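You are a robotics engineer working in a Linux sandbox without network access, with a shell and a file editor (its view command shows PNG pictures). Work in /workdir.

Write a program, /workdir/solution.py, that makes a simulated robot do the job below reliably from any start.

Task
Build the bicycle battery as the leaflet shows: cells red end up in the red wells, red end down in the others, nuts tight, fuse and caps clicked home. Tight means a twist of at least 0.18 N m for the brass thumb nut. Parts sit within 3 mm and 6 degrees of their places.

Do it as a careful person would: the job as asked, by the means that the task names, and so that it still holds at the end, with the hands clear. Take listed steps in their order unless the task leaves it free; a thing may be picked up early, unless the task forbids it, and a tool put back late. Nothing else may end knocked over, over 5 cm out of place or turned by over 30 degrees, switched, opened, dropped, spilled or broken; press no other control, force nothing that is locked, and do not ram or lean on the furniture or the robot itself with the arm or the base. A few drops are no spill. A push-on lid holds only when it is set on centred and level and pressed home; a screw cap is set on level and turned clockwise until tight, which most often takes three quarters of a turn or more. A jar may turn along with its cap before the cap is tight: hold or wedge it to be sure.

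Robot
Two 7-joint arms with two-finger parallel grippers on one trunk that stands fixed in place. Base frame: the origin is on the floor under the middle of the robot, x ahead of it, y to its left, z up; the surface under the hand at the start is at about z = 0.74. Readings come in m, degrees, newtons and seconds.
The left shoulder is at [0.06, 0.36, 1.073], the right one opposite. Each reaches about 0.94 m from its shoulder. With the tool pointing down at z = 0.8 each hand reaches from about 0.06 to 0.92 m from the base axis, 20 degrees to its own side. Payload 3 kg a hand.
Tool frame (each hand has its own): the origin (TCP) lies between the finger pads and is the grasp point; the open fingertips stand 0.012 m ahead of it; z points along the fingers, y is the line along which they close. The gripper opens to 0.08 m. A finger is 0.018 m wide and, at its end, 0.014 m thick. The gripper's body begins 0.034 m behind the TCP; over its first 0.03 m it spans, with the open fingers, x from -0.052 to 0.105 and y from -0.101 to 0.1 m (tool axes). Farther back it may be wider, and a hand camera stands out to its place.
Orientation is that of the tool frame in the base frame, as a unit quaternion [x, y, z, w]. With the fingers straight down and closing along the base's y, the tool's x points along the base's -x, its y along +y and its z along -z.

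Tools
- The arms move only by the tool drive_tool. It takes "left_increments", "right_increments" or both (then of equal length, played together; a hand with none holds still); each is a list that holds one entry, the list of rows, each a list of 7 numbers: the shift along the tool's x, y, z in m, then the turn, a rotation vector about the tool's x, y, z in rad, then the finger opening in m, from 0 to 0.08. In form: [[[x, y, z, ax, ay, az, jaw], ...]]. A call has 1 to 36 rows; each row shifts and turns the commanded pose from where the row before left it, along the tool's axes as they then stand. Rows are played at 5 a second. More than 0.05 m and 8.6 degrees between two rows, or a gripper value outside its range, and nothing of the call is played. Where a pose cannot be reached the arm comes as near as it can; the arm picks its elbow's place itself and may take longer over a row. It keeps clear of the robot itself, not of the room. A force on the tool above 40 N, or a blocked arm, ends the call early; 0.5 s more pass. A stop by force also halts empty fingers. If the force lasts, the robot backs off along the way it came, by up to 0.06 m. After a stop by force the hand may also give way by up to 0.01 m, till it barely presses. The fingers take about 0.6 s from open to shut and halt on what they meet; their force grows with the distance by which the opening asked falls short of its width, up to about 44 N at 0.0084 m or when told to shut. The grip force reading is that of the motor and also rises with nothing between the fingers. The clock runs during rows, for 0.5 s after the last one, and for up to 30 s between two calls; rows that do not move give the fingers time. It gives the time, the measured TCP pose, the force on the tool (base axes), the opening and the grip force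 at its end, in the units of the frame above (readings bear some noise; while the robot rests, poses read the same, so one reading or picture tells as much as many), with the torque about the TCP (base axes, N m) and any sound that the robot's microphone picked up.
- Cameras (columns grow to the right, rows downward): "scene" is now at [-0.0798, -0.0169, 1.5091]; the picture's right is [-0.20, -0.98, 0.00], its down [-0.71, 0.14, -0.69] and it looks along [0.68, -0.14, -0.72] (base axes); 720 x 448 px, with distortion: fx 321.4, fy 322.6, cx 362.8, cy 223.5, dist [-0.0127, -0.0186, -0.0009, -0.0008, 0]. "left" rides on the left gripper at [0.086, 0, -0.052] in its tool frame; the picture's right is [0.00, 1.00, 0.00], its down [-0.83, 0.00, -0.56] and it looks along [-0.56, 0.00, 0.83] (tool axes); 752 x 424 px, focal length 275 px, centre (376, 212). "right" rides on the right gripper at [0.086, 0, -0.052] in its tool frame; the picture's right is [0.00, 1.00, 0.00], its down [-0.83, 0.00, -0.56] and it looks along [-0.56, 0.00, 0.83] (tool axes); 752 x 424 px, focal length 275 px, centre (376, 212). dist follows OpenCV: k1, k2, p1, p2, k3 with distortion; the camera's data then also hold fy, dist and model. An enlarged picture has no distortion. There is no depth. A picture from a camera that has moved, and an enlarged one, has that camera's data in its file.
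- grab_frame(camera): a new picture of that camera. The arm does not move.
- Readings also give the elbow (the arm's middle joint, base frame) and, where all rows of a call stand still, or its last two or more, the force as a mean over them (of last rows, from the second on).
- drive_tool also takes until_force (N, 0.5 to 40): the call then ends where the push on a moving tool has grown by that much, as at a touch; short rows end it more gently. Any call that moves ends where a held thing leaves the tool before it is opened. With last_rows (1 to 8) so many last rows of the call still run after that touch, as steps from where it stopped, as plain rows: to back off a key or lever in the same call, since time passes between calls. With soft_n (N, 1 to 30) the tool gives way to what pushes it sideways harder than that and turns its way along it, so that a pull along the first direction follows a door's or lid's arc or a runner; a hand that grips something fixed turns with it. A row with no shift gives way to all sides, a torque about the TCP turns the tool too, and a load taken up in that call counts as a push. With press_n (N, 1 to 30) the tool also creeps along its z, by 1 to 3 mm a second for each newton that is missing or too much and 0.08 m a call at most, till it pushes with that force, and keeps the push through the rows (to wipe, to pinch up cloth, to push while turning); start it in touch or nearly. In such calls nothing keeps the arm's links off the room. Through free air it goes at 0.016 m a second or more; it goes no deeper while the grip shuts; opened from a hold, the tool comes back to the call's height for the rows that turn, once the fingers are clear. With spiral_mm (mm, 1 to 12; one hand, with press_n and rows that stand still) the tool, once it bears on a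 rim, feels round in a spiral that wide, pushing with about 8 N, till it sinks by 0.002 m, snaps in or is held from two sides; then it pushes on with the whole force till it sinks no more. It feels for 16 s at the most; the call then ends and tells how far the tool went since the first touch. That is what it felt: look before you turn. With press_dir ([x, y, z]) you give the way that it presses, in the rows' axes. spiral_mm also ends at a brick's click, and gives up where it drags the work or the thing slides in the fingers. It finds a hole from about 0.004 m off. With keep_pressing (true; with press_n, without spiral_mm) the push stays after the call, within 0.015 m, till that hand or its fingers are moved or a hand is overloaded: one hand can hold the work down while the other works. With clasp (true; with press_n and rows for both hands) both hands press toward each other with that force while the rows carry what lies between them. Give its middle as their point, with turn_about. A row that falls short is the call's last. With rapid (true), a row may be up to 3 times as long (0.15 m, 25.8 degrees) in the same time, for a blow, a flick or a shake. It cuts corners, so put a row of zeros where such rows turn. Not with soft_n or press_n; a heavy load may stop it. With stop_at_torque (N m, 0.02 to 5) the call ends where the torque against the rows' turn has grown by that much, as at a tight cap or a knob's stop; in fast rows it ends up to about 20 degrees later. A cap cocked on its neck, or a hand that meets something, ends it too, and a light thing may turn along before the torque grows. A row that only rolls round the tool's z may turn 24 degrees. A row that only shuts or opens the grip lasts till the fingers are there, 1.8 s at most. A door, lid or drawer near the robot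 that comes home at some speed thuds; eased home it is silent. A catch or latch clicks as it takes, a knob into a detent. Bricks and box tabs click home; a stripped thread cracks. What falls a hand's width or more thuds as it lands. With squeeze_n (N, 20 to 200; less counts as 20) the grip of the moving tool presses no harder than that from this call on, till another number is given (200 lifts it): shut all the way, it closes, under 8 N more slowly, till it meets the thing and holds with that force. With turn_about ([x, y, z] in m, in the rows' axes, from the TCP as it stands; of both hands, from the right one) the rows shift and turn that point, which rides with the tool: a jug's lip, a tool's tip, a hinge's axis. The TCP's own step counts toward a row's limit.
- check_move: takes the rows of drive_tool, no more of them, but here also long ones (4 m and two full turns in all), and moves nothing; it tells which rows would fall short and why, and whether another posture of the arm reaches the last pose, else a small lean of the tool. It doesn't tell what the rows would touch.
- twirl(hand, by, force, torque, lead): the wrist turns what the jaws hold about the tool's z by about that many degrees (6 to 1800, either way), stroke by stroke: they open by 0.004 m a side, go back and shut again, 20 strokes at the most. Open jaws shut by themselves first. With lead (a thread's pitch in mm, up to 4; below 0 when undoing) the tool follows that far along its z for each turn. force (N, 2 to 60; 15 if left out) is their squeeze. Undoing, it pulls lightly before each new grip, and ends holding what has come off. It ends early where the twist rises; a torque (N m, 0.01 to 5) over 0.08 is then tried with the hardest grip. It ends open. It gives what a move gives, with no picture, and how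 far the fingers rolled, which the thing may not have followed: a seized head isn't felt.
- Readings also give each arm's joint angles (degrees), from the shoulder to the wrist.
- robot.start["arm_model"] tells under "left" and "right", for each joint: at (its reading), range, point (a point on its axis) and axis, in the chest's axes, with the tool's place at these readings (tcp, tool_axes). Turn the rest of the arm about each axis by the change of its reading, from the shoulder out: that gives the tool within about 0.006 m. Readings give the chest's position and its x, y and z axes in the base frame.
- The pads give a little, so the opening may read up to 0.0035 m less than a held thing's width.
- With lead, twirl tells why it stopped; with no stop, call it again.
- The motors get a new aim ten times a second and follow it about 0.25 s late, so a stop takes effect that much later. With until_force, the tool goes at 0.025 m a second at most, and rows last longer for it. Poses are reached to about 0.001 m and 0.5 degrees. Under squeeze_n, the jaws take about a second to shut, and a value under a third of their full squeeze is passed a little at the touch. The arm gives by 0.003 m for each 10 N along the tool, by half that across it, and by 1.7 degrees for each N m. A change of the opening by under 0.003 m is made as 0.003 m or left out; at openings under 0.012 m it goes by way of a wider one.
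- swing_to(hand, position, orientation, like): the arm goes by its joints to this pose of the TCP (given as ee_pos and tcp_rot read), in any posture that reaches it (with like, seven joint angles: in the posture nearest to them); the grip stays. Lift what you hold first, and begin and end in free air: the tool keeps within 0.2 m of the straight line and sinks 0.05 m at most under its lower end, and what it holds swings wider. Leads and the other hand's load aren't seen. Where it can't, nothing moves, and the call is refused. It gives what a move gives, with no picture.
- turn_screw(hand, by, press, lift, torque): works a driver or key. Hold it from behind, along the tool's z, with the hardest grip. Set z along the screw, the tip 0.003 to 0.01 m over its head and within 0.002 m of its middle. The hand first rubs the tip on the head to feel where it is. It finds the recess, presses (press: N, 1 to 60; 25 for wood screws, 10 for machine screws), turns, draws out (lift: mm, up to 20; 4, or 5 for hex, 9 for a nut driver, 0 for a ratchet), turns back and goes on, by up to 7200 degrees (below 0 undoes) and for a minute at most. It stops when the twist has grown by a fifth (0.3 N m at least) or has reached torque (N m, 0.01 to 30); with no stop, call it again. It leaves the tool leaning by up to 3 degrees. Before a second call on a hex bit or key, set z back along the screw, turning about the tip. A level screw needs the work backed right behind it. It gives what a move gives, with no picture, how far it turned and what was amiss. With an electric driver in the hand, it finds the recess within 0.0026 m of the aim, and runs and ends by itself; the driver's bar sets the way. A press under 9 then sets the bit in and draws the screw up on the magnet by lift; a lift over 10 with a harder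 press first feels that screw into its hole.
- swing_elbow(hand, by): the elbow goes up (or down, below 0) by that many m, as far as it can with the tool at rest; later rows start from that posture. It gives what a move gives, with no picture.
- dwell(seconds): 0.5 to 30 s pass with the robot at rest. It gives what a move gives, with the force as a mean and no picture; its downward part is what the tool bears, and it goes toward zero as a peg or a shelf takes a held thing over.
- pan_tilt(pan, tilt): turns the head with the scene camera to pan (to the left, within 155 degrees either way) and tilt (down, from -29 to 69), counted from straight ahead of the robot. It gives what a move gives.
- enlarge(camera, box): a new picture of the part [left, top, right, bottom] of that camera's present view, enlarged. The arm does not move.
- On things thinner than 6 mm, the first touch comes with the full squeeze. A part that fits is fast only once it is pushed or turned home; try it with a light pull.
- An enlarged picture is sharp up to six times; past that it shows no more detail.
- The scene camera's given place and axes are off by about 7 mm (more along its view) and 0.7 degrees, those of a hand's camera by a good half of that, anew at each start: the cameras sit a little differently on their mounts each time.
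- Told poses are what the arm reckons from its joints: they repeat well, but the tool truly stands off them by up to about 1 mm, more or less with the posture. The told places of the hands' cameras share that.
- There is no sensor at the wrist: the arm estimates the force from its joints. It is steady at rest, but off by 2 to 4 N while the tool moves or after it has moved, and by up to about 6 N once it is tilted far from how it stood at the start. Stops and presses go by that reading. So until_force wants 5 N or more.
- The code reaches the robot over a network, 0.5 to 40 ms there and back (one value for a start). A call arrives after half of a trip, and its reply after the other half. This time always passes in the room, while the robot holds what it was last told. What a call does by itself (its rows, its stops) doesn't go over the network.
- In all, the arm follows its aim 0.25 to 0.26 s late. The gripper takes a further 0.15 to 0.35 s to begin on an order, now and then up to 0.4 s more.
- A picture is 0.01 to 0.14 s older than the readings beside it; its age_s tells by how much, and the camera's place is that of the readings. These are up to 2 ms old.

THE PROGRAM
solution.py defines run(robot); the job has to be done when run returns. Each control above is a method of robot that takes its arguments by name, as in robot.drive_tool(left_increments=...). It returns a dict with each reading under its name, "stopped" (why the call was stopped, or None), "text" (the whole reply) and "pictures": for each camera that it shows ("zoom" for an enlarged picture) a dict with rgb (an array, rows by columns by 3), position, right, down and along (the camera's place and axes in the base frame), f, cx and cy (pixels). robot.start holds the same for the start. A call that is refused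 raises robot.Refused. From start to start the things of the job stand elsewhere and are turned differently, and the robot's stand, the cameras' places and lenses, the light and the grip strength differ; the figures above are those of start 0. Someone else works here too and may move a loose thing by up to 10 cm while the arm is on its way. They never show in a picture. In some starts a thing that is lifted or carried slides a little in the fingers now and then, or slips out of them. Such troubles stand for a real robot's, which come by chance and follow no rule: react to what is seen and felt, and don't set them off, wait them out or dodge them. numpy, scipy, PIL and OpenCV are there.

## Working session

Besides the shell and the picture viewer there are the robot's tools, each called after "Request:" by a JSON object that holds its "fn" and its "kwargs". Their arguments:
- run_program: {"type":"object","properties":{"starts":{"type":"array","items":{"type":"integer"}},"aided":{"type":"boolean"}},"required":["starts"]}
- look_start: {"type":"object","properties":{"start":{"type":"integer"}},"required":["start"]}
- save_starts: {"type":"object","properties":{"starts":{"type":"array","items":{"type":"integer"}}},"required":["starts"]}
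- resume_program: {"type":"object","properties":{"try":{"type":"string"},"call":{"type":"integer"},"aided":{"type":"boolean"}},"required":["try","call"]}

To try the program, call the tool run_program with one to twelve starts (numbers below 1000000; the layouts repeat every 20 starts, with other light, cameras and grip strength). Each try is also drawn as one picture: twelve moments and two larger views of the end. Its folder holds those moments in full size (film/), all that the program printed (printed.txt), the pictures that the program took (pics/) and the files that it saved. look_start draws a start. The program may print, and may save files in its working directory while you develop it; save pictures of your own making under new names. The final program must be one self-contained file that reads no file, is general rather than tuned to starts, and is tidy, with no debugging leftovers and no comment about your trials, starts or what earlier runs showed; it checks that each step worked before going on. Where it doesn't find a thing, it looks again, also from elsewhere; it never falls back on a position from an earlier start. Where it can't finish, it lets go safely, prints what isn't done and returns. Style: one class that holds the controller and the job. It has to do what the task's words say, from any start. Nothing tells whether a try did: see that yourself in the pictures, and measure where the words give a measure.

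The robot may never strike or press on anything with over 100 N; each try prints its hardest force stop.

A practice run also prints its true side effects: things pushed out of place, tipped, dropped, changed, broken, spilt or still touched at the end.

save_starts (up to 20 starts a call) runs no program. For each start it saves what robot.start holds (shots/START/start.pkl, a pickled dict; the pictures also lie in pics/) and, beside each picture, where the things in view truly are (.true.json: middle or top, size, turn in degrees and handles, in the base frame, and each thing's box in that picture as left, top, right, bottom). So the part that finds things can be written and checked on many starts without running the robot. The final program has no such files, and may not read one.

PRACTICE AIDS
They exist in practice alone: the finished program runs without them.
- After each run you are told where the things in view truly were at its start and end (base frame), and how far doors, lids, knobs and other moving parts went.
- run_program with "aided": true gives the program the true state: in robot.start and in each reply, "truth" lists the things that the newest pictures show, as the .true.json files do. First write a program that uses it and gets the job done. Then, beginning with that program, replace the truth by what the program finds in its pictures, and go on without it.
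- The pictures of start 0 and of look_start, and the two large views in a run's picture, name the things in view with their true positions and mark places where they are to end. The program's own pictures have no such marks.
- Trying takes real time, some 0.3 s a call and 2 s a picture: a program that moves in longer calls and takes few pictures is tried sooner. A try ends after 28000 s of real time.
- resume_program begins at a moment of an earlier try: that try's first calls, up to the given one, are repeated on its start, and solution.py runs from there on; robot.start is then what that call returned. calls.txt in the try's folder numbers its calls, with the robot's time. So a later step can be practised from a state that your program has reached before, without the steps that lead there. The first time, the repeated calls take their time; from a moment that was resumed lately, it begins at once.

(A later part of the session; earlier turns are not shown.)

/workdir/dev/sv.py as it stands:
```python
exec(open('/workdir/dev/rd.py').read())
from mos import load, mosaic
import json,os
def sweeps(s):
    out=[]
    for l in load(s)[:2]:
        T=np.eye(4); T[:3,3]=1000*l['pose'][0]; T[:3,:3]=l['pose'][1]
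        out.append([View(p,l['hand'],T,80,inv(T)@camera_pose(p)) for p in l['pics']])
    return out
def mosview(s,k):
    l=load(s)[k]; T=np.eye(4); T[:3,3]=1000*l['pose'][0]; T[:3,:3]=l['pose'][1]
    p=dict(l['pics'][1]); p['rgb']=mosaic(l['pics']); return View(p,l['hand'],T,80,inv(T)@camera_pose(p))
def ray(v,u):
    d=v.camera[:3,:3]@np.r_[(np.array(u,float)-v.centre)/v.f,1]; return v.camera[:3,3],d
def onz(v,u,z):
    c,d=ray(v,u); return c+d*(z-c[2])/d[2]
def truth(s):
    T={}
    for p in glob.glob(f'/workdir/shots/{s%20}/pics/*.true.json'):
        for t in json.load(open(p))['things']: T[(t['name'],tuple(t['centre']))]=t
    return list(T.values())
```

```bash
cd /workdir && cat dev/br; dev/br 042_start124 | tail -50 | cut -c1-220
```

```text
#!/bin/bash
# brief log: one line per step
python3 - "$@" <<'P'
import sys,re,glob
for f in sorted(glob.glob(f'/workdir/runs/{sys.argv[1]}*/log.txt') or glob.glob(f'/workdir/runs/{sys.argv[1]}*/printed.txt')):
    print('==',f); line=''
    for l in open(f):
        l=l.rstrip()
        m=re.match(r'\s+fit#(\d+) (\w+) v\d+ s=([\d.]+) n=(\d+) d=\[(.*?)\] r=\[(.*?)\]',l)
        if m:
            d=[float(x) for x in m[5].split()]
            if m[2]=='inspect':
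                k=re.search(r' I(\d+):(\d+)(x\d+)?$',line); v=round(float(m[3])*100)
                if k: line=line[:k.start()]+(f" I{m[1]}:{v}" if v>int(k[2]) else f" I{k[1]}:{k[2]}")+f"x{int((k[3] or 'x1')[1:])+1}"
                else: line+=f" I{m[1]}:{v}"
                continue
            line+=f" {m[2][0].upper()}{m[1]}:{float(m[3])*100:.0f}"+(f"(z{d[2]:.1f})" if m[2][0]=='f' else f"({max(map(abs,d)):.1f})"); continue
        if l.startswith('      play'):
            if 'ok=False' in l: line+=' STOP['+l.split()[1]+' '+re.search(r'z=[\d.]+',l)[0]+(' '+re.search(r'\d+ N',l)[0] if 'limit' in l else '')+']'
            continue
        if 'stops so far' in l and 'heard' not in l: continue
        if l.startswith('      >>'): line+=' '+l.strip()[3:70]; continue
        if 'GRASP' in l: m=re.search(r'GRASP (.*?) (left|right).*tilt (\d+) slant (\d+)',l); line+=f" <{m[2][0]} sl{m[4]}>"; continue
        if 'INSERT' in l: line+=' <in '+re.search(r'lift \S+',l)[0][5:]+'>'; continue
        if 'swing' in l: line+=' SWING'; continue
        if 'DONE' in l: print(l.split(' base')[0],line); line=''; continue
        if l.startswith('      ') and '(' in l and len(sys.argv)<3: continue
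        if line: print('   ',line); line=''
        print(l[:200])
P
[154s c85] DONE red cell 2  I96:80 L97:79(0.2) I98:83 L99:81(0.4) <l sl0> G100:71(0.5) <in 1.6> M101:91(0.0) L102:90(0.6) L103:91(0.0) L104:86(0.1) L105:86(0.0) F106:94(z1.8) F107:54(z1.5)
[186s c106] DONE red cell 3  I108:79x19 L127:78(0.3) I128:81 L129:81(0.2) <l sl0> G130:70(1.0) <in 15.1> M131:92(0.2) L132:84(0.4) L133:89(0.1) L134:78(0.6) L135:79(0.1) F136:91(z1.4) F137:59(z2.5)
[216s c127] DONE red cell 4  I138:80 L139:81(0.2) I140:82 L141:81(0.3) <l sl0> G142:65(0.5) <in 13.5> M143:98(0.1) L144:84(0.2) L145:87(0.1) L146:80(0.2) L147:80(0.1) F148:86(z1.2) F149:57(z1.0)
[248s c148] DONE red cell 5  I155:78x19 L169:82(0.3) I170:78 L171:83(0.2) <l sl0> G172:62(0.6) <in 14.1> M173:51(0.5) M174:46(1.6) M175:53(2.4) M176:49(6.7) M177:32(0.3) M178:13(3.0) M179:58(3.7) M180:54(2.9) M181:49(6.0
[277s c166] DONE blue cell 6  I190:84 L191:84(0.0) I192:86 L193:91(0.0) <l sl0> G194:93(0.2) <in 15.0> M195:90(0.3) L196:82(0.2) L197:83(0.1) L198:77(0.3) L199:78(0.1) F200:98(z-0.3) F201:41(z0.8)
[304s c184] DONE blue cell 7  I202:87 L203:86(0.1) I204:80 L205:83(0.5) <l sl0> G206:71(0.5) <in 14.8> M207:80(0.2) L208:83(0.3) L209:80(0.1) L210:79(0.2) L211:77(0.1) F212:99(z0.7) F213:55(z-0.8)
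[331s c202] DONE blue cell 8  I214:87 L215:87(0.2) I216:81 L217:84(0.4) <l sl0> G218:75(0.4) <in 14.5> M219:89(0.1) L220:83(0.4) L221:80(0.1) L222:84(0.5) L223:82(0.1) F224:100(z0.5) F225:57(z-1.9)
[363s c223] DONE blue cell 9  I226:88 L227:88(0.3) I228:84 L229:85(0.4) <l sl0> G230:76(0.5) <in 13.7> M231:94(0.3) L232:88(0.2) L233:92(0.1) L234:77(0.5) L235:80(0.1) F236:99(z0.6) F237:64(z-0.7)
[394s c244] DONE blue cell 10  I238:87 L239:87(0.1) I240:83 L241:85(0.2) <l sl0> G242:73(0.2) <in 14.2> M243:94(0.1) L244:85(0.5) L245:84(0.0) L246:80(0.2) L247:85(0.1) F248:96(z-0.2) F249:45(z-2.0)
[425s c265] DONE spacer 11  I250:97 L251:97(0.2) I252:96 L253:96(0.2) <l sl0> G254:96(0.3) <in 22.2> M255:42(0.1) M256:93(1.1) L257:82(0.2) L258:82(0.1) L259:81(0.3) L260:81(0.0) F261:93(z0.9) F262:23(z-2.4)
[459s c286] DONE spacer 12  I263:98 L264:98(0.2) I265:98 L266:99(0.4) <l sl0> G267:96(0.3) <in 22.4> M268:97(0.1) L269:88(0.5) L270:81(0.1) L271:89(0.5) L272:83(0.1) F273:91(z0.2) F274:12(z-1.9)
[500s c309] DONE holder 13  I279:83x5 L280:86(0.2) I281:90 L282:96(0.1) <r sl25> G283:97(0.7) <in 2.8> M284:98(0.1) L285:92(0.4) L286:90(0.1) F287:97(z0.3) F288:25(z-0.8)
     I289:100 L290:100(0.0) I291:100 L292:100(0.0)
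board: it is not where it was seen
[523s c332] identify 10s missing {} base (array([636.99, -82.62]), -134.7)
     I293:100 L294:100(0.0) I295:94 L296:99(0.3)
board: it is not where it was seen
[558s c355] identify 9s missing {} base (array([637.  , -83.71]), -134.7)
     SWING I297:100 L298:100(0.0) I299:99 L300:100(0.1)
board: it is not where it was seen
[594s c380] identify 8s missing {} base (array([637.12, -82.94]), -134.6)
     I301:99 L302:99(0.0) I303:99 L304:99(0.1)
board: it is not where it was seen
[626s c403] identify 8s missing {'board': 1} base (array([637.12, -83.05]), -134.7)
     SWING
[646s c422] identify 17s missing {'board': 1} base (array([636.89, -83.02]), -134.7)
     SWING
[674s c441] identify 28s missing {'board': 1} base (array([636.89, -83.02]), -134.7)
[709s c458] identify 36s missing {'board': 1} base (array([636.89, -83.02]), -134.7)
     L305:86(0.6) L306:94(0.1) F307:67(z4.1) F308:21(z-1.8) F309:97(z-2.9) F310:49(z-0.8) F311:44(z0.7) F312:53(z-0.7) F313:42(z-3.9) F314:53(z-0.2) F315:30(z-2.5) F316:30(z-0.6) F317:37(z5.5) F318:32(z4.5) F319:33(z-2.9
board: it is not where it was seen
     SWING
[808s c488] identify 10s missing {'board': 1} base (array([637.66, -83.18]), -134.7)
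[828s c505] identify 21s missing {'board': 1} base (array([636.91, -82.67]), -134.6)
[858s c522] identify 29s missing {'board': 1} base (array([636.91, -82.67]), -134.6)
     SWING
[897s c541] identify 37s missing {'board': 1} base (array([636.91, -82.67]), -134.6)
     L729:87(0.5) L730:85(0.1) F731:64(z3.9) F732:19(z-2.0) F733:97(z-2.2) F734:52(z-2.3) F735:48(z5.2) F736:47(z2.0) F737:35(z-0.3) F738:52(z1.4) F739:30(z-1.9) F740:30(z2.6) F741:35(z5.4) F742:30(z-1.4) F743:32(z-1.7) 
board: it is not where it was seen
[993s c569] identify 11s missing {'board': 1} base (array([637.81, -82.34]), -134.8)
[1012s c586] identify 21s missing {'board': 1} base (array([636.45, -82.32]), -134.6)
[1042s c603] identify 28s missing {'board': 1} base (array([636.45, -82.32]), -134.6)
[1076s c620] identify 36s missing {'board': 1} base (array([636.45, -82.32]), -134.6)
     L1189:90(1.0) L1190:92(0.2) F1191:66(z4.6) F1192:32(z0.5) F1193:99(z-1.3) F1194:53(z-0.8) F1195:49(z6.9) F1196:45(z1.4) F1197:39(z-2.1) F1198:51(z-0.8) F1199:78(z4.5) F1200:47(z0.3) F1201:68(z-1.8) F1202:43(z-3.9) F
board: it is not found
[1155s c642] identify 11s missing {} base (array([638.04, -82.06]), -134.8)
     I1491:100 L1492:100(0.0) I1493:100 L1494:100(0.0)
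board: it is not where it was seen
Not done: 1 x board, 1 x fuse, 1 x cover, 2 x nut, 2 x cap
[1181s c648] END real 1931s cpu 725s
```

```bash
cd /workdir && dev/br 042_start125 | tail -60 | cut -c1-220
```

```text
[211s c125] DONE red cell 4  I94:85 L95:85(0.0) I96:84 L97:84(0.1) <l sl0> G98:62(0.8) <in 13.5> M99:67(0.1) M100:88(1.6) L101:84(0.3) L102:89(0.1) L103:84(0.3) L104:83(0.0) F105:88(z1.6) F106:66(z1.0)
[243s c146] DONE red cell 5  I107:85 L108:85(0.2) I109:83 L110:82(0.3) <l sl0> G111:68(0.4) <in 13.6> M112:89(0.1) L113:85(0.1) L114:86(0.1) L115:79(0.3) L116:78(0.1) F117:94(z0.6) F118:52(z1.0)
[275s c167] DONE blue cell 6  I119:86 L120:83(0.2) I121:84 L122:84(0.2) <l sl0> G123:77(0.6) <in 14.2> M124:90(0.0) L125:84(0.3) L126:86(0.1) L127:81(0.4) L128:86(0.1) F129:100(z0.5) F130:41(z-3.4)
[305s c188] DONE blue cell 7  I131:85 L132:83(0.2) I133:85 L134:84(0.2) <l sl0> G135:79(0.5) <in 14.1> M136:92(0.1) L137:83(0.1) L138:82(0.2) L139:82(0.4) L140:82(0.2) F141:100(z0.1) F142:46(z0.6)
[336s c209] DONE blue cell 8  I143:86 L144:86(0.0) I145:86 L146:88(0.3) <l sl0> G147:86(0.3) <in 13.8> M148:82(0.1) L149:87(0.3) L150:90(0.1) L151:82(0.3) L152:86(0.0) F153:99(z0.5) F154:52(z-1.2)
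     I155:87 L156:89(0.1) I157:88 L158:88(0.2) <l sl0> G159:75(0.3) <in 14.6> ['heard: thud'] STOP[c218 z=950.0]
blue cell: it slipped out of the fingers
[359s c235] identify 12s missing {} base (array([665.42, -93.8 ]), -174.7)
[415s c263] DONE blue cell 9  L160:82(1.3) L161:91(0.3) F162:14(z0.9) F163:10(z-1.3) L164:84(1.1) L165:95(0.1) F166:24(z0.4) F167:16(z-1.9) I168:88 L169:87(0.1) I170:85 L171:83(0.1) <l sl0> G172:80(0.7) <in 14.0> M173:82
     I180:85 L181:88(0.2) I182:73x6 L188:71(0.3) <l sl15> G189:56(1.2)
[432s c271] SET DOWN blue cell
     STOP[c274 z=754.2] I192:76x19 L209:79(0.0) I210:76 L211:85(0.1) <l sl45> G212:83(0.3)
[469s c285] SET DOWN blue cell
[527s c312] DONE blue cell 10  I213:98 L214:99(0.1) I215:98 L216:98(0.2) <r sl1> G217:87(0.5) <in 13.5> M218:93(0.1) L219:79(1.3) L220:89(0.2) L221:77(0.7) L222:87(0.3) F223:99(z0.0) F224:38(z-1.1)
[558s c333] DONE spacer 11  I225:99 L226:99(0.1) I227:94 L228:99(0.1) <r sl0> G229:99(0.4) <in 21.9> M230:98(0.0) L231:81(0.9) L232:89(0.1) L233:81(0.5) L234:94(0.1) F235:96(z0.7) F236:11(z-1.5)
[597s c357] DONE spacer 12  I237:98 L238:99(0.2) I239:97 L240:96(0.3) <l sl0> G241:94(0.3) <in 21.9> SWING M242:98(0.1) L243:73(1.3) L244:92(0.2) L245:76(0.6) L246:90(0.1) F247:95(z1.0) F248:36(z-1.8)
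[633s c378] DONE holder 13  I249:85 L250:85(0.0) I251:91 L252:94(0.0) <l sl19> G253:95(0.1) <in 0.0> M254:94(0.0) L255:80(0.8) L256:90(0.1) F257:87(z0.6) F258:25(z0.1)
     I259:87 L260:87(0.0) I261:92 L262:99(0.2) <r sl0> G263:97(0.2) <in 0.0> STOP[c388 z=906.7]
board: it slipped out of the fingers
     SWING
[669s c408] identify 9s missing {} base (array([665.62, -94.17]), -174.9)
     L264:83(0.8) L265:89(0.1) F266:58(z4.2) F267:19(z-1.1) I268:100 L269:100(0.0) SWING I270:100 L271:100(0.0) I272:99 L273:97(0.0) <r sl24> G274:97(0.1) <in 0.0> M275:94(0.1) L276:0(0.0)
board: the battery is not where it was seen
     ['heard: thud'] STOP[c427 z=1129.7]
[710s c442] identify 7s missing {'board': 1} base (array([664.81, -93.28]), -174.9)
[726s c459] identify 14s missing {'board': 1} base (array([664.96, -94.73]), -175.0)
     SWING
[752s c478] identify 20s missing {'board': 1} base (array([664.96, -94.73]), -175.0)
[780s c495] identify 28s missing {'board': 1} base (array([664.96, -94.73]), -175.0)
     L277:83(1.5) L278:96(0.1) F279:59(z4.2) F280:15(z-1.3) F281:35(z-2.6) F282:42(z0.2) F283:41(z5.0) F284:33(z2.4) F285:57(z-5.8) F286:48(z5.2) F287:44(z-9.0) F288:47(z2.1) F289:33(z0.5) F290:47(z0.9) F291:31(z-0.2) F2
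board: it is not found
[843s c517] identify 7s missing {'board': 1} base (array([665.22, -92.64]), -174.8)
[858s c534] identify 15s missing {'board': 1} base (array([664.94, -93.82]), -174.9)
[882s c551] identify 22s missing {'board': 1} base (array([664.94, -93.82]), -174.9)
[911s c568] identify 30s missing {'board': 1} base (array([664.94, -93.82]), -174.9)
     L306:82(1.6) L307:94(0.1) F308:63(z4.4) F309:18(z1.2) F310:45(z-10.6) F311:38(z-6.1) F312:39(z-4.2) F313:39(z3.3) F314:53(z-8.4) F315:44(z-1.5) F316:48(z3.0) F317:38(z1.8) F318:40(z-1.0) F319:41(z6.5) F320:42(z0.4) 
board: it is not found
[975s c590] identify 8s missing {'board': 1} base (array([665.03, -93.38]), -174.9)
[991s c607] identify 15s missing {'board': 1} base (array([664.97, -95.2 ]), -175.0)
[1016s c624] identify 24s missing {'board': 1} base (array([664.97, -95.2 ]), -175.0)
     SWING
[1050s c643] identify 27s missing {'board': 1} base (array([664.97, -95.2 ]), -175.0)
     L325:85(1.3) L326:94(0.1) F327:59(z4.4) F328:14(z-0.7) F329:41(z3.2) F330:38(z10.4) F331:55(z7.4) F332:37(z2.4) F333:44(z2.2) F334:46(z-1.3) F335:45(z4.8) F336:42(z1.0) F337:38(z1.9) F338:39(z8.1) F339:37(z-5.2) F34
board: it is not found
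[1116s c665] identify 8s missing {'board': 1} base (array([665.2 , -92.87]), -174.9)
[1133s c682] identify 16s missing {'board': 1} base (array([664.78, -95.01]), -174.9)
     SWING
[1161s c701] identify 24s missing {'board': 1} base (array([664.78, -95.01]), -174.9)
     SWING
[1195s c720] identify 28s missing {'board': 1} base (array([664.78, -95.01]), -174.9)
     L359:86(1.8) L360:94(0.1) F361:60(z4.6) F362:14(z-0.7) F363:36(z6.4) F364:49(z0.3) F365:44(z4.9) F366:35(z-4.2) F367:38(z-5.1) F368:41(z4.0) F369:37(z2.1) F370:57(z1.9) F371:41(z1.4) F372:50(z2.3) F373:39(z1.5) F374
board: it is not found
[1262s c742] identify 7s missing {'board': 1} base (array([665.65, -92.76]), -175.0)
[1278s c759] identify 15s missing {'board': 1} base (array([665.48, -93.8 ]), -175.0)
[1301s c776] identify 21s missing {'board': 1} base (array([665.48, -93.8 ]), -175.0)
[1329s c793] identify 28s missing {'board': 1} base (array([665.48, -93.8 ]), -175.0)
     L388:86(1.3) L389:91(0.0) F390:59(z5.0) F391:20(z-0.1) F392:35(z-12.1) F393:40(z-4.4) F394:38(z-2.8) F395:38(z2.2) F396:55(z1.9) F397:46(z5.7) F398:40(z-1.1) F399:48(z2.3) F400:34(z1.3) F401:49(z4.3) F402:42(z3.8) F
board: it is not found
Not done: 1 x board, 1 x fuse, 1 x cover, 2 x nut, 2 x cap
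[1388s c798] END real 1923s cpu 560s
```

```bash
cd /workdir && cat src/c_survey.py; cat dev/lg.py | head -60
```

```text
# ------------------------------------------------------------------------------ finding the parts

CELL, MAP_CORNER, MAP_SIZE = 2.0, np.array([60.0, -760.0]), (540, 760)
PLACES = MAP_CORNER + CELL * np.mgrid[:MAP_SIZE[0], :MAP_SIZE[1]].transpose(1, 2, 0)


def in_bounds(points):
    """Whether points lie over the part of the table that is well away from the walls."""
    return (points[..., 0] < 910) & (np.abs(points[..., 1]) < 550)


def map_index(points):
    """The row and column of the table's map under each point."""
    index = np.round((points[..., :2] - MAP_CORNER) / CELL).astype(int)
    return tuple(np.moveaxis(np.clip(index, 0, np.array(MAP_SIZE) - 1), -1, 0))


class Thing:
    """A thing of the job, where it was last seen."""

    def __init__(self, kind, frame, spread=LEVEL, shape=None, quality=1.0):
        self.kind, self.pose, self.spread, self.quality = kind, frame, spread, quality
        self.shape = shape or SHAPE[kind]

    @property
    def middle(self):
        return corners(self.pose, self.shape[:1]).mean(0)

    @property
    def shell(self):
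        return carry(self.pose, outline(self.shape, np.zeros(3), 8)[0])

    @property
    def body(self):
        return self.pose, self.shape

    def is_like(self, other):
        """Whether the other is the same sort of part, in much the same place, along the same line."""
        return (self.kind.split()[-1] == other.kind.split()[-1] and norm(self.middle - other.middle) < 14
                and abs(self.pose[:3, 2] @ other.pose[:3, 2]) > 0.7)

    def locate(self, views, bodies=(), reach=4.0, around=0.0):
        """Fits the thing near its pose. Till it fits well, other slants and places around are tried."""
        slants = [(0, 0), (20, 0), (-20, 0), (0, 9), (0, -9)] if self.spread is ASKEW else [(0, 0)]
        shifts = [(0, 0, 0)] + (ring(around / 2, 0, 6) + ring(around, 0, 12) if around else [])
        best, top = Fit(self.pose, 0.0, 0), at(z=self.shape[0].high)
        for shift, slant in product(shifts, slants):
            if best.support < 0.8:
                guess = at(*shift) @ self.pose @ top @ pose(turn=(*slant, 0)) @ inv(top)
                best = best_of([best, fit(views, self.shape, guess, self.spread, reach, bodies)])
        return best

    def inspect(self, views, bodies, reach, around):
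        """Locates the thing; where that goes much better if it lies askew, it is taken to do so."""
        found = self.locate(views, bodies, reach, around)
        if found.support < 0.75 and self.spread is not ASKEW:
            askew = Thing(self.kind, found.pose, ASKEW).locate(views, bodies, reach, around / 2)
            if askew.support > found.support + 0.15:
                found, self.spread = askew, ASKEW
        return found


def fit_mount(views, base):
    """Corrects the mount in views of the base from several sides. Gives the base's fit in the worst of them."""
    seen = [base.locate([view], around=14) for view in views]
    rows = np.vstack([np.c_[np.eye(2), -view.tcp[:2, :2], one.pose[:2, 3]] * one.support ** 3
                      for view, one in zip(views, seen)])
    x, y, *shift = np.linalg.lstsq(rows[:, :4], rows[:, 4], rcond=None)[0]
    for view in views:
        view.mount = at(*shift) @ view.mount
    frame = at(x, y, TABLE, yaw_of(best_of(seen).pose))
    for reach in (5, 2):
        frame = fit(views, base.shape, at(*frame[:2, 3], TABLE, yaw_of(frame)), (10, 10, 0.05, 0.05, 0.05, 3), reach,
                    mount_spread=(4, 4, 5, 0.5, 0.5, 0.5)).pose
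    return Fit(frame, min(fit([view], base.shape, frame, [0.01] * 6, 0).support for view in views), 0)


def has_its_colour(kind, frame, view):
    """Tells a plate from what lies under it, a fuse from wood, and a standing cell's ends apart."""
    if kind in ("holder", "board"):
        hue, saturation, _ = view.colour(carry(frame, grid((-78, -66, 66, 78), (-18, -10, 10, 18), [10])))
        return saturation > 0.25 and abs(wrap(hue - (30 if kind == "holder" else 140))) < 45
    if kind == "fuse":
        hue, saturation, _ = view.colour(carry(frame, grid(range(-6, 7, 3), [0], (12, 15, 17))))
        return hue + 20 * saturation > 50
    if "cell" in kind and not 30 < tilt_of(frame) < 150:
        upright = tilt_of(frame) < 90
        hue, saturation, _ = view.colour(carry(frame, ring(9.5, 69.5 if upright else 0.5, 24)))
        return (abs(wrap(hue)) < 35 and saturation > 0.12) == ((kind == "red cell") == upright)
    return True


class TopView:
    """The colours in a wide picture and its enlarged parts, laid out as a map of the table."""

    def __init__(self, views):
        self.views, self.labels, self.layers = views, [], {}
        wide = views[0]
        some = wide.rgb[::4, ::4].reshape(-1, 3)
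        green = some[some[:, 1] > np.maximum(some[:, 0], some[:, 2]) + 3]
        gain = TABLE_COLOUR / np.median(green, 0) if len(green) > 100 else 1.0
        for view in views:
            pixels = np.mgrid[4:view.rgb.shape[0]:8, 4:view.rgb.shape[1]:8][::-1].transpose(1, 2, 0)
            same = sample(wide.rgb, (pixels - view.centre) * wide.f / view.f + wide.centre)
            exposure = np.median(same) / max(np.median(sample(view.rgb, pixels)), 1)
            self.labels.append(self.label(view.rgb * np.float32(gain * exposure)))
        self.remove([(wide.tcp, fingers(wide.jaw))])
        green = cv2.morphologyEx(self.shows(TABLE, "table"), cv2.MORPH_OPEN, np.ones((7, 7)))
        patches = [p for p in cv2.findContours(green, cv2.RETR_EXTERNAL, cv2.CHAIN_APPROX_SIMPLE)[0]
                   if cv2.contourArea(p) > 1000]
        self.table = np.zeros(MAP_SIZE, np.uint8)
        if patches:
            cv2.fillConvexPoly(self.table, cv2.convexHull(np.vstack(patches)), 1)

    @staticmethod
    def label(rgb):
        """For each pixel a bit for each of the COLOURS that it has. Blue comes in thin rings and is widened."""
        hsv = cv2.cvtColor(cv2.GaussianBlur(rgb, (3, 3), 0.7) / 255, cv2.COLOR_RGB2HSV)
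        hsv[..., 0] = (hsv[..., 0] + 60) % 360 - 60
        labels = np.zeros(rgb.shape[:2], np.uint16)
        for bit, (name, limits) in enumerate(COLOURS.items()):
            shown = cv2.inRange(hsv, limits[::2], limits[1::2])
            if name not in ("table", "green", "dark"):
                shown[labels & 1 > 0] = 0
            if name == "blue":
                shown = cv2.dilate(shown, np.ones((3, 3)))
            labels[shown > 0] |= 1 << bit
        return labels

    def remove(self, bodies):
        """Takes bodies out of the map, so that nothing else is found in their place."""
        solids = [(frame, p) for frame, shape in bodies for p in shape if p.high > p.low]
        for (view, labels), (frame, p) in product(zip(self.views, self.labels), solids):
            wider = p._replace(half_x=p.half_x + 2, half_y=p.half_y + 2)
            pixels = view.project(carry(frame, outline([wider], np.zeros(3), 6)[0]))
            cv2.fillConvexPoly(labels, cv2.convexHull(np.clip(pixels, -9999, 9999).astype(np.int32)), 0)
        self.layers = {}

    def shows(self, z, colours):
        """The map of where things at this height have one of the colours."""
        z = 2 * round(z / 2)
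        if z not in self.layers:
            self.layers[z] = np.zeros(MAP_SIZE, np.uint16)
            plane = np.array([[0, CELL, MAP_CORNER[0]], [CELL, 0, MAP_CORNER[1]], [0, 0, z], [0, 0, 1]])
            for view, labels in zip(self.views, self.labels):
                lens = np.array([[view.f, 0, view.centre[0]], [0, view.f, view.centre[1]], [0, 0, 1]])
                cv2.warpPerspective(labels, lens @ inv(view.camera)[:3] @ plane, MAP_SIZE[::-1], self.layers[z],
                                    cv2.INTER_NEAREST | cv2.WARP_INVERSE_MAP, cv2.BORDER_TRANSPARENT)
        bits = sum(1 << bit for bit, name in enumerate(COLOURS) if name in colours.split())
        return (self.layers[z] & bits > 0).astype(np.uint8)

    def matches(self, look, within):
        """The poses within an area in which the colours suit a look, the best first, each with its score."""
        groups = [(colours, carry(look.rest, spots)) for colours, spots in look.spots.items()]
        pad = int(max(np.linalg.norm(spots[:, :2], axis=1).max() for _, spots in groups) / CELL) + 2
        maps = [[np.pad(self.shows(TABLE + z, colours), pad) for z in spots[:, 2]] for colours, spots in groups]
        best, turns = np.zeros(MAP_SIZE, np.float32), np.zeros(MAP_SIZE, np.float32)
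        for yaw in look.yaws:
            score = np.float32(self.table & within & (look is LEAFLET or in_bounds(PLACES)))
            for (colours, spots), shown in zip(groups, maps):
                places = np.round(carry(at(yaw=yaw), spots)[:, :2] / CELL).astype(int) + pad
                share = np.float32(1 / len(spots)) * sum(
                    one[i:i + MAP_SIZE[0], j:j + MAP_SIZE[1]] for one, (i, j) in zip(shown, places))
                score *= 1 - share if colours.startswith("no") else share
            score = cv2.GaussianBlur(score, (3, 3), 0.5)
            turns[score > best] = yaw
            best = np.maximum(best, score)
        while best.max() > 0.2:
            i, j = np.unravel_index(best.argmax(), MAP_SIZE)
            yield float(best[i, j]), at(*PLACES[i, j], TABLE, turns[i, j]) @ look.rest
            cv2.circle(best, (int(j), int(i)), max(6, pad // 2), 0, -1)

    def find(self, look, most, shape=None, within=True):
        """Things that may be there in this look, rated by colours, edges and how steeply they are seen."""
        for score, guess in islice(self.matches(look, within), most + 3):
            thing = Thing(look.kind, guess, look.spread, shape)
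            found = thing.locate(self.views[1:] or self.views, reach=0.7 * look.spread[0])
            if found.count < 20 or not self.views[0].inside(self.views[0].project(thing.middle)):
                found = thing.locate(self.views[:1], reach=0.7 * look.spread[0])
            thing.pose = found.pose
            sight = self.views[0].camera[:3, 3] - thing.middle
            thing.quality = look.weight * math.sqrt(score * sight[2] / norm(sight)) * found.support
            yield thing


def choose(seen, wanted, trust, others=()):
    """The likeliest of the things seen, apart from each other, up to the wanted number of each kind."""
    chosen = []
    for thing in sorted(seen, key=lambda t: -t.quality * trust(t)):
        if (thing.quality * trust(thing) > 0.42 and wanted[thing.kind] > 0
                and all(norm((t.middle - thing.middle)[:2]) > 18 for t in [*chosen, *others])):
            chosen.append(thing)
            wanted[thing.kind] -= 1
    return chosen


def find_things(tops, looks, wanted, trust, shape=None):
    """Finds the wanted things that have these looks, and takes them out of the pictures."""
    chosen = choose([thing for look in looks if wanted[look.kind] > 0 for top in tops
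                     for thing in top.find(look, wanted[look.kind], shape)], wanted, trust)
    for top in tops:
        top.remove([thing.body for thing in chosen])
    return chosen


def find_strays(tops, kind, ground):
    """Parts of a kind that may lie askew, or on other things whose heights are given."""
    for level in range(2, 120, 14):
        within = cv2.dilate(np.uint8(ground > TABLE + level - 13), np.ones((9, 9)))
        for look, top in product(sum(LOOKS, []), tops):
            if look.kind == kind and within.any():
                yield from top.find(look._replace(rest=raised(look.rest, level), spread=ASKEW), 0, within=within)


class Terrain:
    """How high things stand over each place of the table."""

    def __init__(self, bodies, wood, lowest_wood):
        self.height, self.widened = np.full(MAP_SIZE, TABLE, np.float32), {}
        self.wood, self.lowest_wood = wood, lowest_wood
        for frame, shape in bodies:
            rows, columns = map_index(corners(frame, shape))
            cells = np.mgrid[rows.min():rows.max() + 1, columns.min():columns.max() + 1].reshape(2, -1)
            feet = np.c_[PLACES[tuple(cells)], np.full(cells.shape[1], TABLE)]
            tops = TABLE + 400 * cut(frame, shape, feet, feet + (0, 0, 400))
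            self.height[tuple(cells)] = np.maximum(self.height[tuple(cells)], tops)

    def bears(self, thing):
        """Whether a thing could rest here: its middle is not inside anything, and it doesn't float."""
        return (self.height[map_index(thing.middle)] < thing.middle[2] + 3
                and self.lift([at(z=-10)], thing.shell, 5)[0] > 0)

    def lift(self, frames, points, margin):
        """For each frame, how far it must rise for its points to be over all that is within the margin."""
        if margin not in self.widened:
            size = 2 * round(margin / CELL) + 1
            disc = cv2.getStructuringElement(cv2.MORPH_ELLIPSE, (size, size))
            wood = np.float32(self.wood * (WOOD_TOP if margin > 2 else self.lowest_wood))
            self.widened[margin] = cv2.dilate(np.maximum(self.height, wood), disc)
        frames = np.array(frames)
        points = points @ frames[:, :3, :3].transpose(0, 2, 1) + frames[:, None, :3, 3]
        return np.maximum((self.widened[margin][map_index(points)] - points[..., 2]).max(1), 0)


exec(open('/workdir/dev/sv.py').read())
import zlib,base64
class Run:
    def __init__(s,run):
        s.dir=glob.glob(f'/workdir/runs/{run}*')[0]; L=pickle.load(open(s.dir+'/log.pkl','rb')); s.views,s.fits,s.states=L['views'],L['fits'],L['states']
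        for f in s.fits: f['shape']=[Prism(*p) for p in f['shape']]; f['bodies']=[(a,[Prism(*p) for p in b]) for a,b in f['bodies']]
    def view(s,n,mount=None):
        d=dict(s.views[n]); d['rgb']=cv2.imdecode(d['rgb'],1); v=mkview(d)
        if mount is not None: v.mount=mount
        if 'told' in d: v.mount=inv(v.tcp)@d['told']@v.mount
        return v
    def fv(s,k): return [s.view(n,s.fits[k]['mount']) for n in s.fits[k]['views']]
    def draw(s,k):
        f=s.fits[k]; v=s.fv(k)[-1]; im=u8(v); _,px,n=v.edges(f['pose'],f['shape'],f['bodies'])
        if len(px):
            off,ok=v.step_near(px,n,3)
            for u,g in zip(px,ok&(abs(off)<1.5)): cv2.circle(im,tuple(np.round(u*16).astype(int)),18,(0,255,255) if g else (255,0,255),-1,cv2.LINE_AA,4)
        return im
    def show(s,items,cols=2,scale=1):
        mont([u8(s.view(int(k[1:]))) if str(k)[0]=='v' else s.draw(int(k)) for k in items],'/workdir/v/a.png',cols=cols,scale=scale,labels=[k if str(k)[0]=='v' else f"#{k} {s.fits[int(k)]['tag']} {s.fits[int(k)]['support']:.2f}" for k in items])
    def state(s,call): return [b for c,t,b in s.states if c==call][-1]
if __name__=='__main__' and len(sys.argv)>2 and sys.argv[0].endswith('lg.py'):
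    R=Run(sys.argv[1])
    if sys.argv[2]=='state': open('/tmp/state.py','w').write('\nSTATE=%r\nCALL0=%s\n'%(base64.b64encode(R.state(int(sys.argv[3]))),sys.argv[3]))
    else: it=sys.argv[2:]; R.show(it,2 if len(it)<=6 else 3,1 if len(it)<=6 else .68)
```

```bash
cd /workdir && grep -n -A14 "DONE holder" runs/042_start124/log.txt | cut -c1-260; grep -n -A48 "DONE holder" runs/042_start125/log.txt | cut -c1-260; sed -n 296,312p src/e_job.py
```

```text
399:[500s c309] DONE holder 13 base [637.89 -82.19] -134.8
400-      fit#289 inspect v114 s=1.00 n=256 d=[-1.03 -0.23 -0.96] r=[-0.76  0.3  -0.24]
401-      fit#290 look_closely v114 s=1.00 n=256 d=[ 0. -0.  0.] r=[-0.  0. -0.]
402-      play c312 lower right ok=True {'until_force': 10} z=802.6 err=[ 0.49  0.77 -0.28] rot=[-0.2   0.16 -0.32] F=[-0.5, -1.6, 0.3] T=[0.16, -0.07, -0.07] jaw=19.7/0N None
403-      fit#291 inspect v115 s=1.00 n=487 d=[-0.   -0.02 -0.06] r=[-0.09  0.02  0.01]
404-      fit#292 look_closely v115 s=1.00 n=231 d=[-0.02 -0.02 -0.02] r=[0.01 0.02 0.02]
405-board: it is not where it was seen
406-[523s c332] identify 10s missing {} base (array([636.99, -82.62]), -134.7)
407-      lea61(856,-37) boa99(583,-346) cov48(823,-314) cap97(425,-59) cap94(628,52) nut91(470,89) fus91(388,-59) nut89(478,181)
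408-      fit#293 inspect v130 s=1.00 n=256 d=[ 1.57  0.25 -2.  ] r=[-0.51  0.21 -0.06]
409-      fit#294 look_closely v130 s=1.00 n=256 d=[ 0.  0. -0.] r=[-0. -0.  0.]
410-      play c335 lower right ok=True {'until_force': 10} z=802.8 err=[ 0.04  0.94 -0.05] rot=[0.09 0.23 0.05] F=[0.4, 0.5, -0.2] T=[0.04, 0.19, -0.12] jaw=19.9/0N None
411-      fit#295 inspect v131 s=0.94 n=487 d=[-0.41 -0.11 -0.07] r=[-0.05  0.24 -0.17]
412-      fit#296 look_closely v131 s=0.99 n=230 d=[-0.27 -0.07 -0.  ] r=[0.06 0.07 0.21]
413-board: it is not where it was seen
394:[633s c378] DONE holder 13 base [667.06 -95.32] -174.9
395-      fit#259 inspect v141 s=0.87 n=454 d=[ 1.04 -0.93  2.37] r=[1.44 0.37 0.02]
396-      fit#260 look_closely v141 s=0.87 n=454 d=[ 0. -0.  0.] r=[ 0. -0.  0.]
397-      play c382 lower right ok=True {'until_force': 10} z=805.4 err=[ 0.22 -0.03  0.69] rot=[0.06 0.16 0.06] F=[-2.6, 1.2, -1.4] T=[-0.06, 0.06, 0.16] jaw=33.8/0N None
398-      fit#261 inspect v142 s=0.92 n=894 d=[ 0.03 -0.11 -0.07] r=[-0.06 -0.18 -0.05]
399-      fit#262 look_closely v142 s=0.99 n=440 d=[-0.01 -0.16  0.  ] r=[-0.06  0.09  0.09]
400-      play c384 lower right ok=True {'until_force': 7} z=779.3 err=[ 0.27  0.31 -0.33] rot=[-0.13  0.1   0.01] F=[-1.8, 1.8, -0.5] T=[-0.19, -0.08, 0.03] jaw=33.8/0N None
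401-[647s c384] GRASP board right at [ 611.72 -317.82  761.13] tilt 0 slant 0 grip [ 0.   0.  22.5] q [ -5.  31.   9. 125. -10.  25.   8.]
402-      play c385 grasp right ok=True {'squeeze_n': 30} z=779.3 err=[0. 0. 0.] rot=[-0.  0. -0.] F=[-1.6, 1.5, -0.3] T=[-0.19, -0.07, 0.03] jaw=23.0/33N None
403-      fit#263 grasp v143 s=0.97 n=351 d=[ 0.06 -0.03  0.18] r=[-0.09  0.08  0.05]
404-[651s c387] INSERT board [0. 0.] cost 1.2 lift 0.0 slant 0 held [ 0.2  -0.06  0.99]
405-      play c388 travel right ok=False {} z=906.7 err=[ -14.75 -107.42   -0.29] rot=[-0.14  0.46 28.82] F=[-1.6, 1.7, -2.9] T=[-0.2, -0.06, 0.05] jaw=0.0/24N stopped in row 8 (right hand): the held thing left the tool; the commanded pose is now the
406-board: it slipped out of the fingers
407-[660s c391]    swing left [2.5, -48.5, -28.9, 143.1, -21.7, 82.5, 15.5] -> [-35.2, -41.4, -0.9, 144.3, -0.7, 77.3, -6.0]
408-[669s c408] identify 9s missing {} base (array([665.62, -94.17]), -174.9)
409-      boa92(598,-161) cov71(740,-340) nut99(529,168) fus99(504,-111) nut94(515,-46) cap92(446,-46) cap91(423,-227) lea55(947,-64)
410-      fit#264 locate_battery v158 s=0.83 n=402 d=[ 0.78 -0.73  0.48] r=[-0.01 -0.03 -0.02]
411-      fit#265 locate_battery v158 s=0.89 n=124 d=[-0.13 -0.05 -0.03] r=[-0.   -0.01  0.13]
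412-      fit#266 find_on_seat v159 s=0.58 n=262 d=[-1.71  0.15  4.25] r=[-0.09 -0.01 -0.16]
413-      fit#267 find_on_seat v159 s=0.19 n=217 d=[ 0.08  0.32 -1.05] r=[ 0.13 -0.25  0.6 ]
414-      fit#268 inspect v160 s=1.00 n=385 d=[ 1.01 -1.34 -0.26] r=[-4.41 -0.03 -0.08]
415-      fit#269 look_closely v160 s=1.00 n=385 d=[-0. -0.  0.] r=[-0.  0.  0.]
416-[688s c415]    swing right [-40.4, 31.0, 57.5, 125.9, -17.2, 33.2, -62.9] -> [13.3, 11.4, 3.9, 124.6, 23.5, 41.1, -89.7]
417-      fit#270 inspect v161 s=1.00 n=370 d=[ 0.11 -0.06  0.68] r=[-0.03 -0.08  0.04]
418-      fit#271 look_closely v161 s=1.00 n=370 d=[ 0. -0.  0.] r=[0. 0. 0.]
419-      play c418 lower right ok=True {'until_force': 10} z=791.6 err=[-0.37  1.92  0.16] rot=[-0.16 -0.26  0.34] F=[-1.4, -0.3, -1.4] T=[0.11, -0.08, 0.2] jaw=34.3/0N None
420-      fit#272 inspect v162 s=0.99 n=805 d=[ 0.01  0.02 -0.1 ] r=[-0.2   0.    0.01]
421-      fit#273 look_closely v162 s=0.97 n=435 d=[ 0.02 -0.01 -0.01] r=[-0.08  0.01  0.03]
422-      play c420 lower right ok=True {'until_force': 7} z=767.0 err=[-0.19 -0.29  0.67] rot=[ 0.05  0.03 -0.27] F=[-0.1, 0.2, -1.4] T=[-0.06, -0.03, 0.16] jaw=34.3/0N None
423-[697s c420] GRASP board right at [ 599.47 -162.07  744.58] tilt 0 slant 24 grip [ 0.    0.   25.75] q [   6.   35.   12.  121.   44.   23. -114.]
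424-      play c421 grasp right ok=True {'squeeze_n': 30} z=767.0 err=[0. 0. 0.] rot=[ 0. -0. -0.] F=[-0.1, 0.4, -1.3] T=[-0.08, -0.08, 0.18] jaw=23.0/32N None
425-      fit#274 grasp v163 s=0.97 n=348 d=[ 0.08  0.15 -0.12] r=[0.08 0.06 0.02]
426-[701s c423] INSERT board [0. 0.] cost 3.3 lift 0.0 slant 24 held [ 1.88 -0.08  5.23]
427-      fit#275 measure_load v164 s=0.94 n=314 d=[ 0.06  0.06 -0.  ] r=[-0.07 -0.    0.01]
428-      fit#276 locate_battery v165 s=0.00 n=0 d=[0. 0. 0.] r=[0. 0. 0.]
429-board: the battery is not where it was seen
430-      >> ['heard: thud']
431-      play c427 travel right ok=False {} z=1129.7 err=[ 29.2  48.5 -20.3] rot=[ -0.7   -2.19 -10.77] F=[-1.0, 1.5, -2.1] T=[-0.03, 0.16, 0.19] jaw=0.0/24N stopped in row 17 (right hand): the held thing left the tool; the commanded pose is now th
432-[710s c442] identify 7s missing {'board': 1} base (array([664.81, -93.28]), -174.9)
433-      cov70(739,-339) fus99(503,-110) cap95(445,-45) cap93(422,-227) nut92(514,-45) nut84(525,171) lea55(947,-64)
434-[726s c459] identify 14s missing {'board': 1} base (array([664.96, -94.73]), -175.0)
435-      lea48(939,-61) cov70(739,-339) fus99(503,-110) nut97(514,-46) nut97(528,167) cap95(445,-45) cap93(422,-227)
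436-[746s c469]    swing left [-1.7, -1.9, 34.6, 106.7, 8.6, 108.1, 12.9] -> [23.4, -1.6, 9.9, 106.7, 8.1, 108.0, 13.5]
437-[752s c478] identify 20s missing {'board': 1} base (array([664.96, -94.73]), -175.0)
438-      lea48(939,-61) cov70(739,-339) fus99(503,-110) nut97(514,-46) nut97(528,167) cap95(445,-45) cap93(422,-227)
439-[780s c495] identify 28s missing {'board': 1} base (array([664.96, -94.73]), -175.0)
440-      lea48(939,-61) cov70(739,-339) fus99(503,-110) nut97(514,-46) nut97(528,167) cap95(445,-45) cap93(422,-227)
441-      fit#277 locate_battery v222 s=0.83 n=402 d=[ 1.5  -0.23  0.47] r=[-0.01 -0.02  0.06]
442-      fit#278 locate_battery v222 s=0.96 n=124 d=[-0.07 -0.11  0.  ] r=[-0.   -0.    0.18]
        wood = np.max([top.shows(WOOD_TOP - 6, "brass orange") & top.table for top in tops], 0)
        self.free = cv2.morphologyEx(free, cv2.MORPH_CLOSE, np.ones((3, 3))) > 0
        self.wood = cv2.morphologyEx(wood * ~self.free, cv2.MORPH_OPEN, np.ones((3, 3))) > 0
        return wanted

    def trust(self, thing):
        """Less for a thing where one like it could not be taken; none for one that is built in."""
        if any(thing.is_like(Thing(kind, self.base @ seat)) for kind, seat in self.built):
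            return 0.0
        return 0.8 ** sum(map(thing.is_like, self.doubts))

    def calibrate(self):
        """Finds how each hand's camera sits on its mount, from pictures of the base."""
        for hand in sorted(HANDS, key=lambda hand: hand not in self.out):
            arm, views = self.arm[hand], []
            bearing, away = arm.bearing(self.base), norm(self.base[:2, 3] - arm.shoulder[:2])
            for turn, height, back in ((0, 230, 150), (-85, 270, 0), (-85, 160, 0), (85, 160, 0), (85, 270, 0)):
```

```bash
cd /workdir && python3 dev/lg.py 042_start124 v114 v115 && cp v/a.png v/b.png && python3 dev/lg.py 042_start125 v163 v164 v165 v160 && cat src/b_view.py
```

```text
# ------------------------------------------------------------------------------------- pictures


def camera_pose(picture):
    frame = pose(1000 * np.array(picture["position"], float))
    frame[:3, :3] = Rotation.from_matrix(np.array([picture["right"], picture["down"], picture["along"]]).T).as_matrix()
    return frame


class View:
    """A picture of a hand's camera, with the hand's state. mount is the camera's pose in the tool frame."""

    def __init__(self, picture, hand, tcp, jaw, mount):
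        self.rgb = np.asarray(picture["rgb"], np.float32)
        self.f = picture["f"]
        self.centre = np.array([picture["cx"], picture["cy"]]) - 0.5
        self.hand, self.tcp, self.jaw, self.mount = hand, tcp, jaw, mount

    @property
    def camera(self):
        return self.tcp @ self.mount

    def project(self, points):
        local = carry(inv(self.camera), points)
        return self.f * local[..., :2] / np.maximum(local[..., 2:], 1.0) + self.centre

    def inside(self, pixels, border=4):
        return ((pixels > border) & (pixels < np.array(self.rgb.shape[1::-1]) - 1 - border)).all(-1)

    def sees(self, points, bodies):
        """Which points lie in the picture, hidden neither by the fingers nor by the bodies."""
        free = self.inside(self.project(points))
        for frame, shape in [(self.tcp, fingers(self.jaw, 1.5)), *bodies]:
            free[free] = cut(frame, shape, points[free], self.camera[:3, 3], 0.25) == 0
        return free

    def colour(self, points):
        """The hue, saturation and brightness that the picture shows at these points."""
        rgb = np.median(sample(self.rgb, self.project(points)[None]), 1, keepdims=True)
        return cv2.cvtColor(rgb / 255, cv2.COLOR_RGB2HSV)[0, 0]

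    def edges(self, frame, shape, bodies):
        """A shape's visible edge points (its own frame), their pixels and normals in the picture."""
        eye = carry(inv(frame), self.camera[:3, 3])
        points, along = outline(shape, eye, max(1.0, 9 * norm(eye) / self.f))
        free = self.sees(carry(frame, points), [(frame, shape), *bodies])
        points, along = points[free], along[free]
        pixels = self.project(carry(frame, points))
        along = self.project(carry(frame, points + 0.1 * along)) - pixels
        along /= np.linalg.norm(along, axis=1, keepdims=True) + 1e-9
        return points, pixels, np.c_[along[:, 1], -along[:, 0]]

    def step_near(self, pixels, normals, reach):
        """For each pixel, how far along its normal the nearest strong change of colour lies."""
        steps = np.arange(-reach - 2, reach + 2.01, 0.5)
        along = np.c_[-normals[:, 1], normals[:, 0]]
        grid = (pixels[:, None, None] + steps[None, :, None, None] * normals[:, None, None]
                + np.arange(-2, 3)[None, None, :, None] * along[:, None, None])
        colours = sample(np.sqrt(self.rgb + 8), grid.reshape(len(pixels), -1, 2))
        colours = colours.reshape(len(pixels), len(steps), 5, 3).mean(2)
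        change = np.linalg.norm(colours[:, 4:] - colours[:, :-4], axis=2)
        steps = steps[2:-2]
        peak = (change[:, 1:-1] >= change[:, :-2]) & (change[:, 1:-1] > change[:, 2:])
        merit = peak * np.sqrt(change[:, 1:-1]) * np.exp(-0.5 * (steps[1:-1] / reach) ** 2)
        best, rows = merit.argmax(1) + 1, np.arange(len(pixels))
        before, top, after = (change[rows, best + i] for i in (-1, 0, 1))
        offset = steps[best] + 0.25 * (before - after) / np.minimum(before - 2 * top + after, -1e-6)
        found = peak[rows, best - 1] & (top > 0.55)
        return np.where(found, offset, 0), found


def sample(image, pixels):
    pixels = pixels.astype(np.float32)
    return cv2.remap(image, pixels[..., 0], pixels[..., 1], cv2.INTER_LINEAR, borderMode=cv2.BORDER_REPLICATE)


Fit = namedtuple("Fit", "pose support count")


def best_of(fits):
    return max(fits, key=lambda one: one.support)


def fit(views, shape, guess, spread, reach, bodies=(), axes=np.eye(4), mount_spread=None):
    """Lays a shape's edges on those in the views.

    spread: how far the pose may be from the guess (along the x, y, z of axes, and about them).
    reach: how far edges are looked for at first. With mount_spread, the camera's mount is fitted too.
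    Gives the pose, the share of the visible edge points that were met, and their number.
    """
    frame, mount = guess, views[0].mount
    turn = axes[:3, :3].T @ guess[:3, :3]
    weight = block_diag(turn, turn, np.eye(6)) / np.r_[spread, mount_spread or [1e-6] * 6][:, None]
    weight = weight.T @ weight
    support, count = 0.0, 0
    for share in (1, 0.7, 0.45, 0.25, 0.1, 0, 0):
        slopes, offsets, scales, count = [], [], [], 0
        for view in views:
            points, pixels, normals = view.edges(frame, shape, bodies)
            if len(points) == 0:
                continue
            to_camera = inv(view.camera) @ frame
            local = carry(to_camera, points)
            span = max(3.0, round(max(share * reach, 0.6) * view.f / np.median(local[:, 2])))
            offset, found = view.step_near(pixels, normals, span)
            seen = np.c_[normals, -(normals * local[:, :2]).sum(1) / local[:, 2]] * view.f / local[:, 2:]
            own = seen @ to_camera[:3, :3]
            slope = np.c_[own, np.radians(np.cross(points, own)), -seen, -np.radians(np.cross(local, seen))]
            slopes.append(slope[found])
            offsets.append(offset[found])
            scales.append(np.full(found.sum(), span / 4))
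            count += len(points)
        if count < 8:
            return Fit(frame, 0.0, count)
        slope, offset, scale = np.vstack(slopes), np.concatenate(offsets), np.concatenate(scales)
        gone = np.r_[twist(inv(guess) @ frame), twist(inv(mount) @ views[0].mount)]
        step = np.zeros(12)
        for _ in range(5):
            trust = 0.25 / (scale ** 2 + (offset - slope @ step) ** 2)
            step = np.linalg.solve(slope.T @ (trust[:, None] * slope) + weight,
                                   slope.T @ (trust * offset) - weight @ gone)
        support = float((np.abs(offset - slope @ step) < 2 * scale).sum() / count)
        frame = frame @ pose(step[:3], step[3:6])
        if mount_spread:
            for view in views:
                view.mount = view.mount @ pose(step[6:9], step[9:])
    return Fit(frame, support, count)
```

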